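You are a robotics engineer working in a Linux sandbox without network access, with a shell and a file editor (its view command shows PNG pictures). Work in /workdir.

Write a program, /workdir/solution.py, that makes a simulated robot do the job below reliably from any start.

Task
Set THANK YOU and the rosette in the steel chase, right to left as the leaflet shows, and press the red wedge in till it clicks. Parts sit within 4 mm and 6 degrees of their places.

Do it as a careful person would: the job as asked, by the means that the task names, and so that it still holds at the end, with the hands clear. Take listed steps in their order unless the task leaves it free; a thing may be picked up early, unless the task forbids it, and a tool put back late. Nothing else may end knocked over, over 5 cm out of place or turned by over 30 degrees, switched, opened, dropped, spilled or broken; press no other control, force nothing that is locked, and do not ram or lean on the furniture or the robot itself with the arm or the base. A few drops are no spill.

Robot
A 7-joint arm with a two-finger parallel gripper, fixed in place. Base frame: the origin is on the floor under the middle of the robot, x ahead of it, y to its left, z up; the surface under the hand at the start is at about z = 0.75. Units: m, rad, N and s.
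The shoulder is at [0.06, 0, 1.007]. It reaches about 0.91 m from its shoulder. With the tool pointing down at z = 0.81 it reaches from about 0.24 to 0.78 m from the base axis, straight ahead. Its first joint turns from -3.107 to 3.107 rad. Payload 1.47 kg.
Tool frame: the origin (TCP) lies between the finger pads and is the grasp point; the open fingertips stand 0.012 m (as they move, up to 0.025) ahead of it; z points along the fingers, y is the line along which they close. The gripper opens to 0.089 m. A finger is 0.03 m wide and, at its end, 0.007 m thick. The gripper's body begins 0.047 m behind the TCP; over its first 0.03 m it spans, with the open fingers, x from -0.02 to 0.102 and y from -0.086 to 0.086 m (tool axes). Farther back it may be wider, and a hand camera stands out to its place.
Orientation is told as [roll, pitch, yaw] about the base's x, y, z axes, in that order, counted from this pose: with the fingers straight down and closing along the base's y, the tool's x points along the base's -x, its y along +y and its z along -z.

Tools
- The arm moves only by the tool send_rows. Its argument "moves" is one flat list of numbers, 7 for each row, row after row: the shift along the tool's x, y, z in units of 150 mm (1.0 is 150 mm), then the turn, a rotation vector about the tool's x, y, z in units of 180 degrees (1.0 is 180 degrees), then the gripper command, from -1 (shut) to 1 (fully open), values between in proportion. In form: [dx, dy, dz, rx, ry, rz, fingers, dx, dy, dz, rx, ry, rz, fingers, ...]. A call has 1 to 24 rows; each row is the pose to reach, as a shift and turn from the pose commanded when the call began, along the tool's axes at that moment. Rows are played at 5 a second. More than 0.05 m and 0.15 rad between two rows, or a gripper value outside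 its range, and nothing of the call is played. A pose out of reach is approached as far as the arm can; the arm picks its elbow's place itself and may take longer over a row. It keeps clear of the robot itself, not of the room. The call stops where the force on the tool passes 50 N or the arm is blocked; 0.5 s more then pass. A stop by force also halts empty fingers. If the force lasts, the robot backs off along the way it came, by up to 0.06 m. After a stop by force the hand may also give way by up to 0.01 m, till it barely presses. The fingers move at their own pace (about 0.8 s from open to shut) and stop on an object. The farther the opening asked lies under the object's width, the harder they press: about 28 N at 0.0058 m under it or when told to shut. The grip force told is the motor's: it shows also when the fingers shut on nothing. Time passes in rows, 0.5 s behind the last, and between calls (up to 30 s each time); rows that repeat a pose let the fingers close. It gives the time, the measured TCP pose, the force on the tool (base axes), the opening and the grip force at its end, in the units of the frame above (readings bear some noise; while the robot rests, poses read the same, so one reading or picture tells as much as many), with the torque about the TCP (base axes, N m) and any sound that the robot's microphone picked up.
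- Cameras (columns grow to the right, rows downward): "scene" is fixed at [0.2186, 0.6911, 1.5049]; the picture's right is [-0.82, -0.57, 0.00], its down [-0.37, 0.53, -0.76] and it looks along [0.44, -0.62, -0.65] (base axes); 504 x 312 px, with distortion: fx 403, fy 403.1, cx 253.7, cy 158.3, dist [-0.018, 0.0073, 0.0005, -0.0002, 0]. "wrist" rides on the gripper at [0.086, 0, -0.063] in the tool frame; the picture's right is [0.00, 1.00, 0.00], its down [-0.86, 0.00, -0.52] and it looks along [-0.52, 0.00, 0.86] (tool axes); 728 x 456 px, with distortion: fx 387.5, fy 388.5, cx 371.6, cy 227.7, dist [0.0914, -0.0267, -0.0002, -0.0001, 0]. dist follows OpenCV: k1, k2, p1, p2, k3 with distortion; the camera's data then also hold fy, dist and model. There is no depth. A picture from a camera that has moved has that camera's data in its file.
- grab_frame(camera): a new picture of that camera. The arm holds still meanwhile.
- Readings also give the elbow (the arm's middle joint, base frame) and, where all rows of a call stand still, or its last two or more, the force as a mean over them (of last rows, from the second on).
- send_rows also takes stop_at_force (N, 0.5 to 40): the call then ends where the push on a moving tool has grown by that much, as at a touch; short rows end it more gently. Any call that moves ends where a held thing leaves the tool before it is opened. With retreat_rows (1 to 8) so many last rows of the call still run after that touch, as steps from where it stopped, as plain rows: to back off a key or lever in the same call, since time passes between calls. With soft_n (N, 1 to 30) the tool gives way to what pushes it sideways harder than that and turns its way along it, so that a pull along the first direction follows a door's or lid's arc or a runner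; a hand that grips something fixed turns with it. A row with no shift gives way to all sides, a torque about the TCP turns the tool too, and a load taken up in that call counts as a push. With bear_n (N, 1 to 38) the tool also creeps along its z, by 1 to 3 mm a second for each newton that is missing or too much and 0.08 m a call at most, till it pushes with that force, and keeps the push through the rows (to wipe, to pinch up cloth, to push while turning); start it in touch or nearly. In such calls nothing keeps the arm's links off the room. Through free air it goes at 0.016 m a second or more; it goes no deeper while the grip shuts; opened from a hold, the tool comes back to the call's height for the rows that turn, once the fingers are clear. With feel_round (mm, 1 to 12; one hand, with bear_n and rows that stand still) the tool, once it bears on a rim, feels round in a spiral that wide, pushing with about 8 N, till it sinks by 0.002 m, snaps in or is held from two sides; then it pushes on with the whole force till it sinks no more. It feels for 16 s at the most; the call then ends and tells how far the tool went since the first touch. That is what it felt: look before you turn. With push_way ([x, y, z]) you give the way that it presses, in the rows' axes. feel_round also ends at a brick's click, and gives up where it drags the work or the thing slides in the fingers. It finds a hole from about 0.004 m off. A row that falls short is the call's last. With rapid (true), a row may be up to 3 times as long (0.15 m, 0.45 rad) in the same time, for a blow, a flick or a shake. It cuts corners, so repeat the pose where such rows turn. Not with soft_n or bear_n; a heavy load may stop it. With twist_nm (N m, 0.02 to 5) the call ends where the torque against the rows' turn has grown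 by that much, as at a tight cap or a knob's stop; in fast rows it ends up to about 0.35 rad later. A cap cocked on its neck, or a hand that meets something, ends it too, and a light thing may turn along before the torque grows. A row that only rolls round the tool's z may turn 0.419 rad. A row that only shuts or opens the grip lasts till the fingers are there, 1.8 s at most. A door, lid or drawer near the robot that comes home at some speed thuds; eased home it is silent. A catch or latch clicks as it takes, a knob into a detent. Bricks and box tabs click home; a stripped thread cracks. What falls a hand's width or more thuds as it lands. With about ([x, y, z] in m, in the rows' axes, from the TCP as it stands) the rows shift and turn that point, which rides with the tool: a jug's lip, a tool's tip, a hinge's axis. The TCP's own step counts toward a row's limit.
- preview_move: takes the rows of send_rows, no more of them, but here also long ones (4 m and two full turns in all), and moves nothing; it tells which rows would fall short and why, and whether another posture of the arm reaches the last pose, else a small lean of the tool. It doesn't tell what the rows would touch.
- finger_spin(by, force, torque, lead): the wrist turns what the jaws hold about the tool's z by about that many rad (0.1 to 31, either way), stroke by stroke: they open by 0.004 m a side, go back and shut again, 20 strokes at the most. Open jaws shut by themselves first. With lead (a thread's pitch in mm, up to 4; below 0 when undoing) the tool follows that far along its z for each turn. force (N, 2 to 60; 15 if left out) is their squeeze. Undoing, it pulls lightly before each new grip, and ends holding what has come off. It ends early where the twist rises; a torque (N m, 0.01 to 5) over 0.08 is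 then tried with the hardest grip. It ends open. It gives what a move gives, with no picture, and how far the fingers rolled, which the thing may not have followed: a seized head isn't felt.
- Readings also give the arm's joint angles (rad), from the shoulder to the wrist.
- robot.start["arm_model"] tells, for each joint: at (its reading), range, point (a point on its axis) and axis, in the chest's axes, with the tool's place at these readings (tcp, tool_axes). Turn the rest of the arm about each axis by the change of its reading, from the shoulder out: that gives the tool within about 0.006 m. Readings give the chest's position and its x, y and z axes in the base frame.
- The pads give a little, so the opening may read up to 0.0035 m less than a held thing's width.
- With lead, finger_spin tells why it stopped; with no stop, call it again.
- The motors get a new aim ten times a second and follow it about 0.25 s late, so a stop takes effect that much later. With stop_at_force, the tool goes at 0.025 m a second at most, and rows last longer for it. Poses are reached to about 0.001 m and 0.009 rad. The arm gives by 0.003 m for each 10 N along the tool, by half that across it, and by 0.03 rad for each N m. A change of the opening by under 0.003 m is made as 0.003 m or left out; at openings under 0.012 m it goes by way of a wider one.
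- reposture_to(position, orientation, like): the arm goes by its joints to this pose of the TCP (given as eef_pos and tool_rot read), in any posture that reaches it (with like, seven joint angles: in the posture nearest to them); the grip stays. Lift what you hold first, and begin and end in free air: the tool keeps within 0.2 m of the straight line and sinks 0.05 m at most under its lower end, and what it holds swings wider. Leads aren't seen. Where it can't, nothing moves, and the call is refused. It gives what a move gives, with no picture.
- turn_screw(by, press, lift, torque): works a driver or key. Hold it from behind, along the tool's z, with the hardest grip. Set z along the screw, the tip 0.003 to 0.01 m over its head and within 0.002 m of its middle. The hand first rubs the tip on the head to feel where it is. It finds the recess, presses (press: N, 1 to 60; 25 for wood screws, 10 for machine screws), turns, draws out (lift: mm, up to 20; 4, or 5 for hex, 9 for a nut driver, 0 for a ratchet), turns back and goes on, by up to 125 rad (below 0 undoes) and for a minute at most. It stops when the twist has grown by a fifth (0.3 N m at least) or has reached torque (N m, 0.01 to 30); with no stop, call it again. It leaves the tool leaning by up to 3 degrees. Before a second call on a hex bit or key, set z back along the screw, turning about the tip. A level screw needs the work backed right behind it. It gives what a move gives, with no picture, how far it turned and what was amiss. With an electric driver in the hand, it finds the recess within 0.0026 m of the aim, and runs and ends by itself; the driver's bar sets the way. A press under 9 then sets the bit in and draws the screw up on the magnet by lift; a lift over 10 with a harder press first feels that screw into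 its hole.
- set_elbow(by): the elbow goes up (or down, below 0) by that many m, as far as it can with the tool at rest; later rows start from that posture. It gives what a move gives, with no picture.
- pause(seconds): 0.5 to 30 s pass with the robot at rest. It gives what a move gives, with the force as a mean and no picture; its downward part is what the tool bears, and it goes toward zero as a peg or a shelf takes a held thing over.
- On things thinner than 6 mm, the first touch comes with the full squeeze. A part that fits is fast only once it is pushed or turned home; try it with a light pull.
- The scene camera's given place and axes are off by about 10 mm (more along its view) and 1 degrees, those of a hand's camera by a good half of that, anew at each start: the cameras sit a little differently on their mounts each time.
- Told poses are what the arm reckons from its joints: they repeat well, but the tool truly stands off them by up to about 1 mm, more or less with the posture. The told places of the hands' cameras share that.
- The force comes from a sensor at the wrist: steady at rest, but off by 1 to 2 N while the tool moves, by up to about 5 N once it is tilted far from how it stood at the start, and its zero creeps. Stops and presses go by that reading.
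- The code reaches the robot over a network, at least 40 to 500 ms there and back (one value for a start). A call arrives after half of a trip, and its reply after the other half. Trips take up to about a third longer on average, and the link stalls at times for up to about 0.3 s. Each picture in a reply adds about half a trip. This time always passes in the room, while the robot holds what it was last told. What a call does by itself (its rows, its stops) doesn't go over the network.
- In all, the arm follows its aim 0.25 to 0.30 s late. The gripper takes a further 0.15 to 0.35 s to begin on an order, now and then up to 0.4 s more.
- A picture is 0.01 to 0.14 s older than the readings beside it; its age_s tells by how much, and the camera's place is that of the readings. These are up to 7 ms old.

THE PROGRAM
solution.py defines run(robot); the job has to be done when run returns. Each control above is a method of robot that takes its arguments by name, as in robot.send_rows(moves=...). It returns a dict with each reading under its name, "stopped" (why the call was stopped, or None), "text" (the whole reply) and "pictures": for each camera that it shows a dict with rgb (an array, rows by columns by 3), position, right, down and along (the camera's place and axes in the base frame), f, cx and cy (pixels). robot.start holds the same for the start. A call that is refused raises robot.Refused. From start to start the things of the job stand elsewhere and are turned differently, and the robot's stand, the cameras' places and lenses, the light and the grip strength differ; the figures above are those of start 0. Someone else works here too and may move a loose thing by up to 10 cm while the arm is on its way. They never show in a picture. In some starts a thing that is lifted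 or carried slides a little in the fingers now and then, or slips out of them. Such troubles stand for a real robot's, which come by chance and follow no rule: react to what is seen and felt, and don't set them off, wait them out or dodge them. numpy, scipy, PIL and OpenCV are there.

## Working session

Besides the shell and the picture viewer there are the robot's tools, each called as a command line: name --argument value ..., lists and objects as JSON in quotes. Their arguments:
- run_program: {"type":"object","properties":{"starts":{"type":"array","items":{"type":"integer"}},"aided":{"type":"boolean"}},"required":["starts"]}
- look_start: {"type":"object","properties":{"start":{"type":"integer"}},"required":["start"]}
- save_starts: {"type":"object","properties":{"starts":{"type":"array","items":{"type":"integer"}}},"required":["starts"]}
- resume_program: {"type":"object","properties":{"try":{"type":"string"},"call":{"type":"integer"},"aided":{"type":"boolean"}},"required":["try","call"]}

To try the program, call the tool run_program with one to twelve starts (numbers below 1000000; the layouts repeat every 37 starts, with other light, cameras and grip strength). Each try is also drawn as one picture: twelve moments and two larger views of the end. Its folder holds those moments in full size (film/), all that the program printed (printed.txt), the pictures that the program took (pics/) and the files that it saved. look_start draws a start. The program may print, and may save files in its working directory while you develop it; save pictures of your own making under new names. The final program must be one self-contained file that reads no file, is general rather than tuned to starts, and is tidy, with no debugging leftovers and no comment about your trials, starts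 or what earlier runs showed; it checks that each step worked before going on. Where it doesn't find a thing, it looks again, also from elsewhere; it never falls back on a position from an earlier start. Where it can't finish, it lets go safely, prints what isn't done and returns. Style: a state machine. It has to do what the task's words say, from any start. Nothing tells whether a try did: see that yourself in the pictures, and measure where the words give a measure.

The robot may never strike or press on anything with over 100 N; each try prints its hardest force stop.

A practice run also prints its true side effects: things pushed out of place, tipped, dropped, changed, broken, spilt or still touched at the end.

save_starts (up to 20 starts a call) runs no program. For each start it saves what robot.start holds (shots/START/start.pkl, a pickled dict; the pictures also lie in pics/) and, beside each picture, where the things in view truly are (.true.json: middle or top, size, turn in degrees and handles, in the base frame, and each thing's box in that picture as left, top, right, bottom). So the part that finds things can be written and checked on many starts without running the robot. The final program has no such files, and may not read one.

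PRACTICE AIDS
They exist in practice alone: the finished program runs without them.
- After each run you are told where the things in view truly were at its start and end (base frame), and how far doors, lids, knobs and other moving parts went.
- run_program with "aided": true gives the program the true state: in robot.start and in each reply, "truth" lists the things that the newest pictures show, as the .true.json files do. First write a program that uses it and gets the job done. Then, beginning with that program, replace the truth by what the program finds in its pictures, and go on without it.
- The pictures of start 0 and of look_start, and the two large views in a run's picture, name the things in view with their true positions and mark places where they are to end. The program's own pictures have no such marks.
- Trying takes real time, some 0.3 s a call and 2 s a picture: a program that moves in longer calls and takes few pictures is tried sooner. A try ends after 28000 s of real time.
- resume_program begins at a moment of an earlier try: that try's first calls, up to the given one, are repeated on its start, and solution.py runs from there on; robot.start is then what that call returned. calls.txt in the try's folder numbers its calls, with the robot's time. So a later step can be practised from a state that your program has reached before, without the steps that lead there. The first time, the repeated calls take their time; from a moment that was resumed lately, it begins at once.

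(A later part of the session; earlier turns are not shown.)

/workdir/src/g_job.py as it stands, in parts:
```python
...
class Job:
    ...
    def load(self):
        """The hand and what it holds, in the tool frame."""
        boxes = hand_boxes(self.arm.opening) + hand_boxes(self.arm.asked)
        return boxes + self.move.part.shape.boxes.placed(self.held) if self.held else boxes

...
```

```bash
cd /workdir; cat src/g_job.py; cat dev/hk.py dev/util.py dev/t8.py dev/ex4.py dev/ex5.py dev/montage.py
```

```text
# ---------------------------------------------------------------- the job

class Snag(Exception):
    """A motion did not end where it should."""


class Job:
    """A state machine: each state is a method that gives the next one."""

    def __init__(self, robot):
        self.arm, self.bench = Arm(robot), Bench()
        self.planner = Planner(self.bench, self.arm.chain)
        self.refusal = robot.Refused
        self.part = self.move = self.held = None
        self.count = Counter()
        self.calibrated = self.locked = False
        self.studied = set()

    def run(self):
        state = self.survey
        while state:
            try:
                state = state()
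            except (Snag, self.refusal):
                state = self.recover if self.allows('recover', 12) else self.finish

    def allows(self, what, limit):
        self.count[what] += 1
        return self.count[what] <= limit

    # Motions

    def load(self):
        """The hand and what it holds, in the tool frame."""
        boxes = hand_boxes(self.arm.opening) + hand_boxes(self.arm.asked)
        return boxes + self.move.part.shape.boxes.placed(self.held) if self.held else boxes

    def rise(self):
        goal = self.bench.aloft(self.arm.aim, self.load())
        if goal.p[2] > self.arm.aim.p[2] + MM and not self.arm.line(goal, 12 * MM):
            raise Snag

    def travel(self, goal):
        """Go over everything to the goal, or to the free height above it."""
        self.rise()
        arm, load = self.arm, self.load()
        goal = self.bench.aloft(goal, load)
        joints = arm.chain.solve(goal)
        if joints is None:
            raise Snag
        if abs(arm.joints[2]) > 0.7:
            self.reposture(goal, joints)
        way = [self.bench.aloft(pose, load) for pose in arm.swing(arm.aim, goal, joints)[1:]]
        if not arm.follow(way + way[-1:]):
            raise Snag
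        if not self.is_at(goal):
            self.reposture(goal, joints)
            if not (arm.line(goal) and self.is_at(goal)):
                raise Snag

    def is_at(self, goal):
        distance, angle = self.arm.tool.apart(goal)
        return distance < 3 * MM and angle < 0.03

    def reposture(self, goal, joints):
        """Unwind the arm, high above the goal."""
        start, end = (pose.shifted(EZ * max(0, DESK + 0.22 - pose.p[2])) for pose in (self.arm.aim, goal))
        while self.arm.chain.solve(end) is None and np.hypot(*end.p[:2]) > 0.4:
            end = end.shifted(-30 * MM * unit(end.p * (1, 1, 0)))
        if not (self.arm.line(start, 40 * MM) and self.arm.reposture(end, joints)):
            raise Snag

    def look(self, target, distance, yaw, pitch):
        """A picture of the target, from as near to the given direction as the arm gets."""
        changes = sorted(itertools.product((0, 0.3, -0.3, 0.6, -0.6), (0, 0.2, 0.4, 0.6, 0.8)), key=np.linalg.norm)
        for aside, steeper in changes:
            pose = viewpoint(target, distance, yaw + aside, min(pitch + steeper, 0.7))
            raised = self.bench.aloft(pose, self.load())
            if raised.p[2] < pose.p[2] + 25 * MM and self.arm.chain.solve(raised) is not None:
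                self.travel(raised)
                return [self.arm.picture()]
        return []

    def look_round(self, target, distance, yaw, pitch):
        """Pictures of the target from three sides."""
        yaws = sorted((yaw + k * 2.1 for k in (0, 1, -1)), key=lambda each: wrapped(each - bearing(target)))
        if self.arm.joints[6] < 0:
            yaws.reverse()
        return [picture for each in yaws for picture in self.look(target, distance, each, pitch)]

    def look_at_chase(self):
        chase = self.bench.chase
        across = heading(chase) + np.pi / 2 * np.sign(-wrapped(heading(chase)))
        return [picture for x, aside in ((50, 0.5), (-50, -0.5))
                for picture in self.look(chase.at((x * MM, 0, CHASE_TOP)), 0.24, across + aside, 0.35)]

    def let_go(self):
        self.held = None
        self.arm.grip(self.move.width + 2 * RELEASE_PLAY)

    def still_held(self):
        return abs(self.arm.opening - self.move.width) < 4 * MM

    # Finding things

    def survey(self):
        """Look over the whole desk, and forget what was known."""
        if not self.allows('survey', 6):
            return self.finish
        bench, twist = self.bench, (0, 0.35, -0.35, 0.6, -0.6, 0.15)[self.count['survey'] - 1]
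        self.rise()
        self.arm.asked = FULL_OPENING
        pictures = self.look(np.array([0.56, 0.04 + 0.3 * twist, DESK]), 0.46, twist / 2, 0.5)
        board = find_board(pictures) if pictures else None
        if board is None:
            return self.survey
        bench.board, bench.back = board, bench.back or board * Pose(p=(105 * MM, 0, 0))
        for x, y, yaw, pitch in ((20, 80, 0.7, 0.2), (0, 80, 2.3, 0.05), (-40, 0, 0, 0.45), (20, -80, -0.7, 0.2),
                                 (0, -80, -2.3, 0.05), (-170, 0, -1.4, 0.35)):
            pictures += self.look(board.at((x * MM, y * MM, 10 * MM)), 0.29, yaw + twist, pitch)
        self.calibrated = self.calibrated or calibrate(self.arm.optics, pictures, board.p)
        if not self.calibrated:
            return self.survey
        bench.board, _ = fit_edges(pictures, BOARD_EDGES, find_board(pictures) or board, (8, 5, 3, 1.5), freedom=ON_DESK)
        bench.back, chase = find_back_edge(pictures, bench.board), find_chase(pictures)
        if chase is None:
            return self.survey
        bench.chase, bench.parts = chase, []
        self.studied.clear()
        close = self.look_at_chase()
        self.read_line(close)
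        bench.parts += find_parts(pictures + close, bench.in_front, bench.parts, bench.cover())
        return self.choose

    def read_line(self, pictures):
        """Measure the chase and check which parts stand in it; False if the chase is not where it was."""
        bench = self.bench
        chase, support = fit_chase(pictures, bench.chase, boxes_of(bench.parts), (4, 3, 2, 1.5))
        if support < 0.3:
            return False
        bench.move_chase(chase)
        bench.parts = [part for part in bench.parts if not bench.is_set(part)]
        line = [Part(name, chase * place_of(name)) for name in LINE]
        for part in line:
            others = boxes_of(other for other in line if other is not part and bench.named(other.name))
            found = fit_in_line(pictures, part, bench.cover() + others)
            if not bench.is_set(found):
                break
            bench.parts = [other for other in bench.parts if other is not bench.named(part.name)] + [found]
        return True

    def choose(self):
        """Decide what to handle next."""
        bench, name = self.bench, self.bench.next_name()
        if name is None:
            return self.press
        if name == 'wedge' and not self.count['line read']:
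            return self.check_line
        part = bench.named(name) or next((part for part in bench.parts if not part.sure), None)
        if part is None:
            return self.survey
        blockers = bench.in_the_way(part) if part.sure else []
        self.part = blockers[0] if blockers else part
        if self.part not in self.studied and not (self.part.upright and self.part.merit > 1.1):
            return self.study
        self.move = self.planner.next_move_aside(self.part) if blockers else self.planner.next_move(part, part.sure)
        if self.move is None:
            return self.survey
        self.part = self.move.part
        return self.pick if self.allows(('pick', name), 14) else self.finish

    def study(self):
        """Look at the part from close by, then from farther off if it is not there."""
        bench, part = self.bench, self.part
        if not self.allows('study', 80):
            return self.finish
        if part in bench.parts:
            bench.parts.remove(part)
        self.rise()
        self.arm.asked = FULL_OPENING
        face = part.pose.R[:, 2]
        lying = abs(face[2]) < 0.7
        yaw, pictures = bearing(face) if lying else heading(self.arm.tool), []
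        place = np.r_[part.pose.p[:2], DESK + 15 * MM]
        for distance, radius, pitch in ((0.19, 40 * MM, -0.2 if lying else 0), (0.32, 160 * MM, 0.15)):
            pictures += self.look_round(place, distance, yaw + 1.0 * bool(pictures), pitch)
            found = find_parts(pictures, lambda points: bench.in_front(points)
                               & (np.linalg.norm((points - place)[..., :2], axis=-1) < radius),
                               bench.parts, bench.cover())
            bench.parts += found
            self.studied.update(other for other in found if np.linalg.norm(other.pose.p - place) < 40 * MM)
            if any(other.name == part.name or not (other.sure and part.sure) for other in found):
                return self.choose
        return self.survey

    def check_line(self):
        """Read the whole line before it is locked."""
        self.arm.asked = FULL_OPENING
        if not self.read_line(self.look_at_chase()):
            return self.survey
        self.count['line read'] = self.bench.next_name() in ('wedge', None)
        return self.choose

    # Handling a part

    def pick(self):
        arm, bench, move, part = self.arm, self.bench, self.move, self.part
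        self.rise()
        arm.asked = move.opening
        axes = part.pose.R @ move.grasp.R
        back = unit(EZ - axes[:, 1] * axes[2, 1])
        self.travel((part.pose * move.grasp).shifted(back * 45 * MM))
        self.studied.discard(part)
        seen = fit_again([arm.picture()], part, bench.cover(part), freedom=ON_DESK)
        part.merit = 0
        if seen is None or seen.pose.apart(part.pose)[0] > 4 * MM or seen.pose.apart(part.pose)[1] > 8 * DEG:
            return self.study
        part.pose = seen.pose
        grip = part.pose * move.grasp
        above = grip.shifted(back * 24 * MM)
        if not (arm.follow([above, above], 20 * MM) and arm.line(grip, 3 * MM, stop_at_force=7)):
            arm.line(above, 8 * MM)
            return self.study
        arm.grip(0)
        if abs(arm.opening - move.width) > (1.5 if part.sure else 4.5) * MM:
            arm.grip(max(move.opening, arm.opening + 6 * MM))
            arm.line(above, 8 * MM)
            return self.study
        move.width, self.held = arm.opening, move.grasp.inverse()
        bench.parts.remove(part)
        if not arm.line(above, 6 * MM):
            raise Snag
        return self.align if move.sets else self.park

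    def park(self):
        """Put the held part down on the free desk."""
        arm, move = self.arm, self.move
        goal = (move.goal * self.held.inverse()).shifted(EZ * 0.8 * MM)
        self.travel(goal)
        if not (arm.line(goal.shifted(EZ * 14 * MM)) and self.still_held()):
            raise Snag
        arm.line(goal, 1.5 * MM, stop_at_force=5)
        self.part.pose = move.goal
        self.let_go()
        self.bench.parts.append(self.part)
        self.rise()
        return self.study

    def measure_hold(self):
        """See how the part sits in the fingers and where the chase is; False if either is not found."""
        arm, bench = self.arm, self.bench
        arm.pause()
        picture = arm.picture()
        seen = fit_held(picture, replace(self.part, pose=arm.tool * self.held))
        if seen is None:
            return False
        self.held = arm.tool.inverse() * seen.pose
        sideways = np.zeros((6, 2))
        sideways[:3, 0], sideways[5, 1] = bench.chase.R[:, 1], 1
        chase, support = fit_chase([picture], bench.chase, seen.boxes + boxes_of(bench.parts), (3, 2, 1.5, 1), sideways)
        if support > 0.45:
            bench.move_chase(chase)
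        return support > 0.45

    def tool_for(self, x, y, z):
        """The tool's pose that has the held part this far from its place, along the chase's axes."""
        place = self.bench.chase * Pose(p=(x, y, z)) * place_of(self.part.name)
        twin = max(self.part.shape.twins, key=lambda twin: np.trace(self.move.goal.R.T @ place.R @ twin))
        return place * Pose(twin) * self.held.inverse()

    def lead_in(self):
        return 0 if self.part.name == 'wedge' else LEAD_IN

    def align(self):
        """Bring the held part over the channel, a little short of its place."""
        self.travel(self.tool_for(-self.lead_in(), 0, 0))
        if not self.measure_hold():
            return self.put_aside
        self.travel(self.tool_for(-self.lead_in(), 0, 0))
        self.count['insert'] = 0
        return self.insert

    def insert(self):
        """Lower the part between the rails, and slide it up to the one before."""
        arm, bench, part = self.arm, self.bench, self.part
        if not self.allows('insert', 7):
            return self.put_aside
        aside = (0, 0, 0.4, -0.4, 0.8, -0.8, 0)[self.count['insert'] - 1] * MM
        lead, rails = self.lead_in(), CHASE_TOP - CHASE_FLOOR
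        entry = rails + (17 * MM if part.name == 'wedge' else 3.5 * MM)
        if not arm.line(self.tool_for(-lead, aside, entry), 10 * MM):
            raise Snag
        if not self.measure_hold():
            return self.put_aside
        hand = hand_boxes(self.move.width + 2 * RELEASE_PLAY, self.move.width - 3 * MM)
        low = next((low for low in np.array([0, 1.5, 3]) * MM + RELEASE_HEIGHT
                    if hand.placed(self.tool_for(0, 0, low)).gap(bench.obstacles()) > -0.7 * MM), None)
        if low is None or arm.chain.solve(self.tool_for(0, 0, low)) is None:
            return self.put_aside
        start = self.tool_for(-lead, aside, entry)

        def in_line(tool):
            foot = (tool * self.held).p - EZ * part.shape.half[2]
            return (abs(bench.chase.local(foot)[1] - aside) < 0.2 * MM and abs(turn_of(tool.R @ start.R.T)[2]) < 0.007)

        if not (arm.line(start) and arm.settle(start, in_line)):
            raise Snag
        end = self.tool_for(-lead, aside, low)
        for _ in range(2):
            if arm.line(Pose(arm.aim.R, np.r_[arm.aim.p[:2], end.p[2]]), 1.2 * MM, stop_at_force=5):
                break
            if not self.still_held():
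                raise Snag
            if arm.tool.p[2] - end.p[2] + low > rails - 3 * MM:
                return self.insert
        if lead:
            arm.line(Pose(arm.aim.R, arm.aim.p + (self.tool_for(0, aside, low).p - end.p)), 1.5 * MM, stop_at_force=4)
        part.pose = self.tool_for(0, 0, 0) * self.held
        self.let_go()
        bench.parts.append(part)
        self.rise()
        return self.check_set

    def check_set(self):
        bench, part = self.bench, self.part
        self.arm.grip(50 * MM)
        seen = fit_in_line([self.arm.picture()], part, bench.cover(part))
        if not bench.is_set(seen):
            return self.study
        part.pose = seen.pose
        return self.choose

    def put_aside(self):
        """Put down a part that cannot be set as it is held."""
        if not self.still_held():
            raise Snag
        self.rise()
        goal = self.planner.spot_for(self.part, self.held.inverse(), self.arm.tool.R[2] @ self.held.R)
        if goal is None:
            raise Snag
        self.move.goal = goal
        return self.park

    def recover(self):
        """After a motion went wrong: put down what is held, or look for it."""
        if self.held and self.still_held():
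            return self.put_aside
        if not self.held:
            return self.survey
        self.part.pose, self.held = self.arm.tool * self.held, None
        return self.study

    # Locking

    def press(self):
        """Press the wedge down with the shut fingertips until it clicks."""
        arm, bench = self.arm, self.bench
        if not self.allows('press', 4):
            return self.finish
        wedge = bench.named('wedge')
        head = wedge.pose.at(EZ * wedge.shape.half[2])
        poses = [Pose(tool_axes(heading(bench.chase) + quarter * np.pi / 2), head + TIP_AHEAD * EZ) for quarter in range(4)]
        touch = next(pose for pose in sorted(poses, key=lambda pose: pose.apart(arm.tool)[1])
                     if arm.chain.solve(pose) is not None)
        self.rise()
        arm.grip(0)
        self.travel(touch)
        arm.line(touch.shifted(5 * MM * EZ), 10 * MM)
        for force in (24, 34):
            arm.line(touch.shifted(-22 * MM * EZ), 1.3 * MM, stop_at_force=force)
            if any(sound in str(arm.reply.get('heard')) for sound in ('snap', 'click')):
                self.locked = True
                break
        self.rise()
        return self.inspect

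    def inspect(self):
        self.arm.asked = FULL_OPENING
        if not self.read_line(self.look_at_chase()):
            return self.survey
        return self.finish if self.locked else self.choose

    def finish(self):
        """Put down what is held, take the hand clear, and say what is left undone."""
        arm = self.arm
        try:
            if self.held:
                arm.shift(-EZ * ((self.load().placed(arm.aim)).lowest() - DESK), stride=3 * MM, stop_at_force=5)
                self.let_go()
            arm.shift(EZ * max(0, DESK + 0.15 - arm.aim.p[2]))
        except self.refusal:
            print('Not done: the hand could not be taken clear.')
        missing = [name for name in LINE if not self.bench.chase or not self.bench.is_set(self.bench.named(name))]
        if missing:
            print('Not done: not seen set in the chase: ' + ', '.join(missing) + '.')
        if not self.locked:
            print('Not done: the wedge has not clicked home.')


def run(robot):
    Job(robot).run()
import pickle
np.set_printoptions(precision=4,suppress=True,linewidth=170)
LOG=[]; TRUTH={}
def short(n):
    n=n.replace('letter ','').replace(' block','').replace(' space','').replace('locking ','')
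    return n.upper() if len(n)==1 else n
def _picture(self):
    r=self.robot.grab_frame(camera='wrist'); r['state']=self.reply; r['mount']=self.optics.mount.copy(); LOG.append(r)
    for t in r.get('truth',[]): TRUTH[short(t['name'])]=t
    return Picture(r['pictures']['wrist'],self.tool,self.opening,self.optics)
Arm.picture=_picture
def save(): pickle.dump(LOG,open('log.pkl','wb'))
def tpose(n): return Pose(turn(EZ*TRUTH[n]['yaw']*DEG),TRUTH[n]['centre'])
def survey(a):
    a.reposture(viewpoint(np.array([0.56,0.04,0.76]),0.45,0,0.5))
    P=[a.picture()]
    B=find_board(P,0.75).p+0.01*EZ
    for t,d,y,p in ((B+(0.02,0.07,0),0.28,0.7,0.2),(B+(0,0.07,0),0.3,2.3,0.05),(B-0.04*EX,0.3,0,0.45),(B+(0.02,-0.07,0),0.28,-0.7,0.2),(B-0.07*EY,0.3,-2.3,0.05)):
        g=viewpoint(t,d,y,p); w=a.swing(g)
        if w is None: print('noik',t); continue
        a.play(w+w[-1:]); P.append(a.picture())
    print('calib',calibrate(a.optics,P,B-0.01*EZ),a.optics.mount)
    return P
def go(a,g):
    w=a.swing(g); ok=a.play(w+w[-1:])
    if not ok or a.tool.apart(g)[0]>0.002: print('GO',a.reply['stopped'],a.tool.apart(g),a.joints)
import pickle, time, glob
from sol import *
import sol
from montage import montage
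np.set_printoptions(precision=3,suppress=True,linewidth=170)
def tool_of(r): return Pose(Rotation.from_euler('xyz',r['tool_rot']).as_matrix()@TOOL_DOWN,r['eef_pos'])
def load_old(path,n=6):
    L=pickle.load(open(path,'rb')); o=Optics()
    P=[Picture(r['pictures']['wrist'],tool_of(r['state']),r['state']['grip_width'],o) for r in L]
    T={t['name'].replace('letter ','').replace(' block','').replace(' space','').replace('locking ',''):t for r in L for t in r.get('truth',[])}
    T={(k.upper() if len(k)==1 else k):v for k,v in T.items()}
    B=np.array(T['type board']['centre']); B[2]=0.75
    ok=calibrate(o,P[:n],B)
    [p.refresh() for p in P]
    return P,T,o,ok
def true_pose(t): return Pose(turn(EZ*t['yaw']*DEG),t['centre'])
def draw(pic,items,centre=None,size=0.03,out=200,gamma=0.7):
    """items: list of (edges,pose,colour)"""
    if centre is None: k=out/pic.raw.shape[1]; A=np.array([[k,0,0],[0,k,0]]); shape=(out,int(pic.raw.shape[0]*k))
    else:
        uv=pic.project(centre); s=size*pic.focal[0]/pic.camera.local(centre)[2]; k=out/2/s
        A=np.array([[k,0,out/2-k*uv[0]],[0,k,out/2-k*uv[1]]]); shape=(out,out)
    im=cv2.warpAffine(np.ascontiguousarray(pic.raw[...,::-1]),A,shape,flags=cv2.INTER_CUBIC)
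    im=(255*(im/255.)**gamma).astype(np.uint8)
    for e,pose,col in items:
        sight=unit(pose.local(pic.eye)-e[:,:3]); f=(e[:,6:9]*sight).sum(1); b=(e[:,9:12]*sight).sum(1)
        keep=np.where(~e[:,9:12].any(1),f>0.1,(f>0)&(b<=0))
        for u in pic.project(pose.at(e[keep,:3]))@A[:,:2].T+A[:,2]:
            if np.abs(u).max()<5000: cv2.circle(im,(int(u[0]*16),int(u[1]*16)),16,col,-1,cv2.LINE_AA,4)
    return im
from util import *
import sys
def report(parts,T):
    o=[]
    for n in LINE+SPARES:
        p=next((p for p in parts if p.name==n),None)
        if p is None: o.append(f'{n}:MISSING'); continue
        if n not in T: continue
        t=T[n]; tilt=np.degrees(np.arccos(np.clip(p.pose.R[2,2],-1,1)))
        if n=='blank': tilt=min(tilt,180-tilt); tt=min(t['tilt'],180-t['tilt'])
        else: tt=t['tilt']
        d=np.linalg.norm(p.pose.p-t['centre'])*1e3
        dy=(np.degrees(heading(p.pose))-t['yaw']+180)%360-180
        if n in TWO_WAY: dy=(dy+90)%180-90
        bad=d>2.5 or abs(tilt-tt)>4 or (abs(dy)>4 and tt<45)
        if bad or tt>5 or not p.sure or n in('blank','wedge') or p.merit<1.05: o.append(f"{'BAD ' if bad else ''}{n}{'' if p.sure else '?'}:m{p.merit:.2f} d{d:.1f} t{tilt:.0f}/{tt}"+(f' y{dy:.0f}' if tt<45 else ''))
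    return ' | '.join(o)
if __name__=='__main__':
  for s in [int(a) for a in sys.argv[1:]] or (0,2,11,24,30,35):
    P,T,o,ok=load_old(f'../runs/006_start{s}/log.pkl'); t=time.time()
    b=find_board(P,0.75); b,sup=fit_edges(P,BOARD_EDGES,b,(8,5,3,1.5),freedom=ON_DESK); be=find_back_edge(P,b)
    c=find_chase(P,0.75)
    print(s,'board',(b.p-T['type board']['centre'])*1e3,'back',b.local(be.p)[0],heading(be)/DEG,T.get('clear hood',{}).get('centre',[0])[0]-b.p[0],'chase',(c.p-T['steel chase']['centre'])*1e3,heading(c)/DEG-T['steel chase']['yaw'],round(time.time()-t,1))
    t=time.time()
    parts=find_parts(P,0.75,lambda p:be.local(p)[...,0]<-0.003,[],NOTHING)
    print('  ',report(parts,T),round(time.time()-t,1))
def f(v): return ' '.join(f'{x:.1f}' for x in np.ravel(v))
def rel(a,b):
    d=a.inverse()*b; return f(d.p*1e3)+' / '+f(turn_of(d.R)/DEG)
def run(robot):
    a=Arm(robot); P=survey(a); chase=find_chase(P,0.75); print('chase',chase.p,heading(chase)/DEG,TRUTH['steel chase'])
    x=LINE_START
    for n in LINE:
        sh=shape_of(n); w=sh.half[0]*2
        pose,sup=fit_part(P,sh,tpose(n),NOTHING)
        pose=level_pose(pose.p,heading(pose))
        top=sh.half[2]; depth=0.010 if n!='blank' else 0.007
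        best=None
        if n=='wedge': x=LINE_END+w+0.002
        place=Pose(p=(x-w/2,0,CHASE_FLOOR+top))
        for k in (0,1):
            G=Pose(turn(EZ*np.pi*k)@TOOL_DOWN,(w/2-0.016 if n!='wedge' else 0,0,top-depth+0.025))
            q=[a.chain.solve(pose*G),a.chain.solve(chase*place*G)]
            if q[0] is not None and q[1] is not None and (best is None or k==0): best=G
        G=best; g=pose*G
        a.asked=0.038
        go(a,g.shifted(0.06*EZ)); pic0=a.picture()
        p2,s2=fit_part([pic0],sh,pose,NOTHING,freedom=ON_DESK)
        g=p2*G
        a.line(g.shifted(0.02*EZ)); a.line(g,stop_at_force=8); a.grip(0); a.pause()
        H=a.tool.inverse()*p2; H=Pose(G.inverse().R,H.p*(1,0,1))
        a.shift(0.05*EZ)
        gap=0.006 if n!='wedge' else 0
        g=chase*Pose(p=-gap*EX)*place*H.inverse()
        go(a,g.shifted(0.05*EZ)); a.line(g.shifted((0.014 if n!='wedge' else 0.026)*EZ)); a.pause(); pic=a.picture()
        fr=np.zeros((6,4)); fr[:3,:3]=np.eye(3); fr[3:,3]=a.tool.R[:,1]
        held,s3=fit_part([pic],sh,a.tool*H,NOTHING,freedom=fr)
        c2,s4=fit_chase([pic],chase,sh.boxes.placed(held),(2,1.5,1))
        print(n,'held',rel(a.tool*H,held),round(s3,2),'chase',rel(chase*place,c2*place),round(s4,2))
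        H=a.tool.inverse()*held; g=c2*Pose(p=-gap*EX)*place*H.inverse(); up=g.shifted((0.013 if n!='wedge' else 0.026)*EZ)
        t=a.reply['time_s']; a.line(up)
        a.settle(up,lambda t:abs(c2.local((t*H).at(-top*EZ))[1])<0.0002 and abs(turn_of(t.R@up.R.T)[2])<0.007)
        e1=rel(up*H,a.tool*H); t=a.reply['time_s']-t
        ok=a.line(g.shifted(-0.004*EZ),stride=0.0012,stop_at_force=3)
        print('   settle',round(t),e1,'down',ok,rel(g*H,a.tool*H),a.force)
        a.picture()
        if n!='wedge':
            a.shift(0.001*EZ); g=c2*place*H.inverse(); g.p[2]=a.aim.p[2]
            ok=a.line(g,stride=0.0015,stop_at_force=3); print('   slide',ok,rel(g*H,a.tool*H),a.force)
        a.grip(0.036); a.shift(0.05*EZ); a.picture(); print('   truth',f(chase.local(TRUTH[n]['centre'])*1e3),TRUTH[n]['tilt'],TRUTH[n]['yaw'],'aim',f((x-w/2)*1e3))
        x-=w+0.0001
    a.grip(0); top=c2.at(place.p); top[2]=TRUTH['wedge']['centre'][2]+0.0178
    a.line(Pose(a.aim.R,top+0.035*EZ))
    for F in (3,10,20,30,38):
        a.shift(-0.02*EZ,stride=0.002,stop_at_force=F); print(F,a.tool.p[2]-0.0245-0.75,a.force,[l for l in a.reply['text'].split('\n') if 'ound' in l or 'lick' in l])
        if 'click' in a.reply['text']: print(a.reply); break
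    a.shift(0.1*EZ); a.picture()
    for y in (0,1.5): go(a,viewpoint(chase.p,0.24,y,0.5)); a.picture()
    save()
def run(robot):
    a=Arm(robot); P=survey(a); out=[]
    for n in LINE+['S']:
        sh=shape_of(n)
        pose,sup=fit_part(P,sh,tpose(n),NOTHING); pose=level_pose(pose.p,heading(pose))
        for k in (1,3):
            g=pose*Pose(turn(EZ*np.pi/2*k)@TOOL_DOWN,(0,0,0.022 if n!='wedge' else 0.018))
            if a.chain.solve(g) is not None: break
        a.asked=sh.half[0]*2+0.008
        go(a,g.shifted(0.06*EZ)); a.line(g,stop_at_force=8); a.grip(0); a.pause(); w=a.opening; a.pause(); out.append(f'{n} {w*1e3:.1f} {a.opening*1e3:.1f}'); a.grip(sh.half[0]*2+0.008); a.shift(0.06*EZ)
    print(out)
import sys, cv2, numpy as np
def montage(paths, cols, out, scale=1.0, gamma=1.0):
    ims=[]
    for p in paths:
        im=cv2.imread(p) if isinstance(p,str) else p
        if scale!=1: im=cv2.resize(im,None,fx=scale,fy=scale,interpolation=cv2.INTER_CUBIC if scale>1 else cv2.INTER_AREA)
        if gamma!=1: im=(255*(im/255.)**gamma).astype(np.uint8)
        ims.append(im)
    h=max(i.shape[0] for i in ims); w=max(i.shape[1] for i in ims)
    rows=(len(ims)+cols-1)//cols
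    M=np.zeros((rows*h,cols*w,3),np.uint8)
    for k,i in enumerate(ims):
        if i.ndim==2: i=cv2.cvtColor(i,cv2.COLOR_GRAY2BGR)
        M[(k//cols)*h:(k//cols)*h+i.shape[0],(k%cols)*w:(k%cols)*w+i.shape[1]]=i
    cv2.imwrite(out,M)
```

View /workdir/start0/pics/000_scene.png

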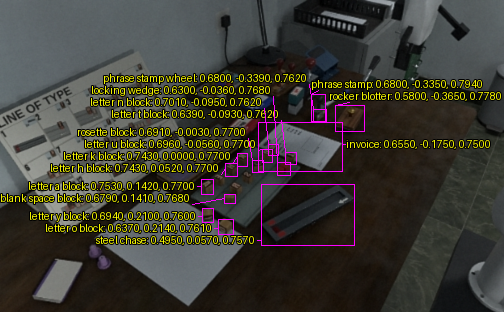

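View /workdir/start0/pics/000_wrist.png

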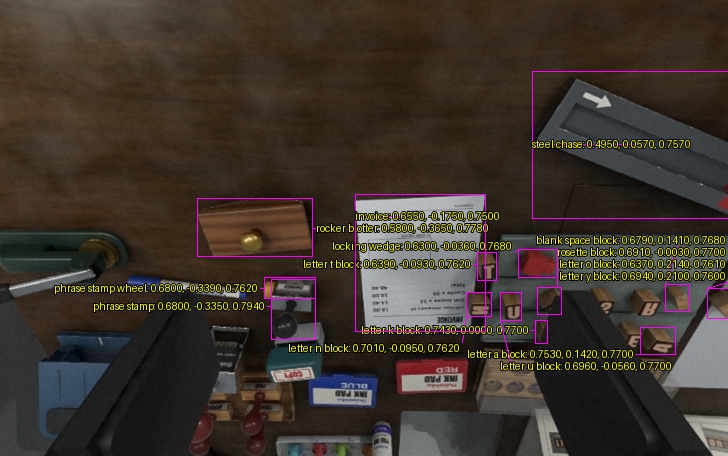

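```bash
cd /workdir; ls runs; ls runs/013_start3 runs/013_start3/film | head -50; tail -c 1500 runs/013_start3/printed.txt; head -5 runs/013_start3/calls.txt; python3 -c "
import pickle
L=pickle.load(open('runs/013_start3/log.pkl','rb'))
print(len(L)); print(L[-1]['truth'][:3]); print([k for k in L[-1]]); print(L[-1]['state'].keys())"
```

```text
002_start1
004_start1
005_start1
006_start0
006_start11
006_start2
006_start24
006_start30
006_start35
007_start3
008_start3
009_start3
010_start4
011_start4
012_start4
013_start3
014_start3
015_start3
runs/013_start3:
calls.txt
film
film.png
log.pkl
pics
printed.txt
solution.py

runs/013_start3/film:
00_0s.png
01_33s.png
02_52s.png
03_81s.png
04_103s.png
05_137s.png
06_164s.png
07_204s.png
08_252s.png
09_316s.png
10_378s.png
11_447s.png
3 chase 0.7 0.7 0.0 / 0.0 0.0 -0.1 0.89
   settle 3 0.4 0.1 0.3 / -0.1 0.2 -0.1 down False 0.3 -0.1 -0.7 / -0.1 0.2 -0.1 [-0.6 -0.1  0.6]
   slide True -0.6 -0.4 -0.2 / 0.2 -0.2 -0.1 [-0.5 -1.   0.2]
   truth -8.7 0.9 16.0 0 92.0 aim -9.1
O held -0.7 -0.8 0.0 / -0.0 0.3 0.0 0.93 chase 0.6 0.7 0.0 / 0.0 0.0 -0.0 0.91
   settle 5 0.9 -0.1 0.4 / -0.1 -0.2 -0.1 down False -0.3 -0.1 -0.2 / -0.1 -0.2 -0.1 [-0.2 -0.3  0.4]
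   slide True -0.8 0.1 -0.2 / 0.4 0.2 -0.1 [-0.7 -1.   0.2]
   truth -29.7 1.7 16.0 0 92.0 aim -29.4
U held 0.4 -0.8 1.1 / -0.0 4.8 0.0 0.53 chase 0.3 0.5 0.0 / 0.0 0.0 0.1 0.89
   settle 4 0.3 -0.2 -0.3 / 0.1 0.1 -0.1 down False 0.3 -0.4 4.3 / 0.0 0.0 -0.1 [-0.2  0.1  0.4]
   slide True -0.1 0.5 -0.1 / 0.0 0.1 -0.1 [-0.2 -0.9 -0.4]
   truth -49.7 1.4 16.0 0 91.0 aim -49.7
rosette held -0.6 0.0 -0.2 / -0.0 -0.6 0.0 0.76 chase 0.3 0.8 0.0 / 0.0 0.0 0.2 0.93
   settle 3 -0.6 -0.1 -0.0 / -0.3 -0.0 -0.1 down False -0.3 0.1 8.0 / -0.3 -0.0 -0.1 [-0.3 -0.2 -0.2]
   slide True -0.7 0.1 0.1 / 0.4 -0.1 -0.2 [-0.2 -1.1 -0.1]
   truth -73.7 1.3 16.0 0 91.0 aim -72.9
wedge held -0.1 -0.5 -1.0 / -0.0 0.7 0.0 0.85 chase 0.1 0.8 0.0 / 0.0 0.0 -0.0 0.95
   settle 1 -0.5 -0.0 -0.0 / -0.2 -0.1 0.1 down False 0.1 -0.2 7.8 / -0.2 -0.1 0.1 [-0.1  0.1 -0.5]
   truth -99.7 2.2 23.0 0 92.0 aim -99.1
3 0.0413 [-0.3  0.   0.4] []
10 0.0413 [-0.5 -0.7  1.3] []
20 0.040000000000000036 [-1.4 -0.2  1.1] []
30 0.040000000000000036 [-1.5 -0.2  1.3] []
38 0.040000000000000036 [-1.   0.   1.4] []
1 3.9 s reposture_to
2 4.0 s grab_frame
3 7.3 s send_rows
4 7.5 s grab_frame
5 11.1 s send_rows
53
[{'name': 'steel chase', 'centre': [0.458, 0.225, 0.757], 'size': [0.248, 0.061, 0.014], 'yaw': 92.0, 'tilt': 0, 'foot_top_z': [0.75, 0.764]}, {'name': 'letter t block', 'centre': [0.454, 0.327, 0.766], 'size': [0.018, 0.024, 0.023], 'yaw': 92.0, 'tilt': 0, 'foot_top_z': [0.754, 0.777]}, {'name': 'letter h block', 'centre': [0.455, 0.308, 0.766], 'size': [0.02, 0.024, 0.023], 'yaw': 92.0, 'tilt': 0, 'foot_top_z': [0.754, 0.777]}]
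['stopped', 'text', 'taken', 'truth', 'pictures', 'state', 'mount']
dict_keys(['stopped', 'text', 'time_s', 'eef_pos', 'tool_rot', 'contact_force', 'torque', 'grip_width', 'grip_force', 'joint angles', 'elbow', "joints allow a turn about the tool's z of", 'chest position', 'chest axes', 'truth', 'pictures'])
```

```bash
cd /workdir; df -h . | tail -1; du -sh runs; ls runs/013_start3/pics | head -6; ls runs/013_start3/pics | wc -l; cat runs/013_start3/pics/002_wrist.json; python3 - <<'E'
import pickle,cv2,numpy as np,glob
L=pickle.load(open('runs/013_start3/log.pkl','rb'))
fs=sorted(glob.glob('runs/013_start3/pics/*wrist.png'))
print(fs[:3],len(fs))
for k in range(3):
    im=cv2.imread(fs[k])[...,::-1]
    print([np.abs(im.astype(int)-L[j]['pictures']['wrist']['rgb']).mean().round(2) for j in range(3)])
print(L[0]['taken'], L[0]['text']); print({k:v for k,v in L[0]['pictures']['wrist'].items() if k!='rgb'}); print(L[5]['state']['text'])
E
```

```text
/dev/vda        252G  1.8G   80G   3% /
344M	runs
000_scene.json
000_scene.png
000_wrist.json
000_wrist.png
002_wrist.json
002_wrist.png
110
{"position": [0.58, 0.0398, 1.2098], "right": [-0.0002, -1.0, 0.0], "down": [-0.9992, 0.0002, 0.0413], "along": [-0.0413, -0.0, -0.9992], "f": 387.5, "cx": 371.6, "cy": 227.7, "fy": 388.5, "dist": [0.0914, -0.0267, -0.0002, -0.0001, 0], "model": "radial", "age_s": 0.024}['runs/013_start3/pics/000_wrist.png', 'runs/013_start3/pics/002_wrist.png', 'runs/013_start3/pics/005_wrist.png'] 54
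[np.float64(52.76), np.float64(49.89), np.float64(53.01)]
[np.float64(0.0), np.float64(43.27), np.float64(56.24)]
[np.float64(43.27), np.float64(0.0), np.float64(51.84)]
 taken
{'position': array([0.58  , 0.0398, 1.2098]), 'right': array([-2.e-04, -1.e+00,  0.e+00]), 'down': array([-9.992e-01,  2.000e-04,  4.130e-02]), 'along': array([-0.0413, -0.    , -0.9992]), 'f': 387.5, 'cx': 371.6, 'cy': 227.7, 'fy': 388.5, 'dist': array([ 0.0914, -0.0267, -0.0002, -0.0001,  0.    ]), 'model': 'radial', 'age_s': 0.024}
time_s: 22.8
eef_pos: [0.5978, 0.0306, 0.9573]
tool_rot: [0.0, 0.047, 0.839]
contact_force: [0.2, 0.3, 0.0]
torque: [-0.03, 0.03, 0.0]
grip_width: 0.0888
grip_force: 0.1
joint angles: [0.248, 0.269, -0.201, 1.73, 0.023, 1.182, 2.347]
elbow: [0.1861, 0.0211, 1.2759]
joints allow a turn about the tool's z of: [0.698, -5.585]
chest position: [-0.0, -0.0001, 1.0071]
chest axes: [[1.0, 0.0, 0.0], [0.0, 1.0, 0.0], [0.0, 0.0, 1.0]]
```

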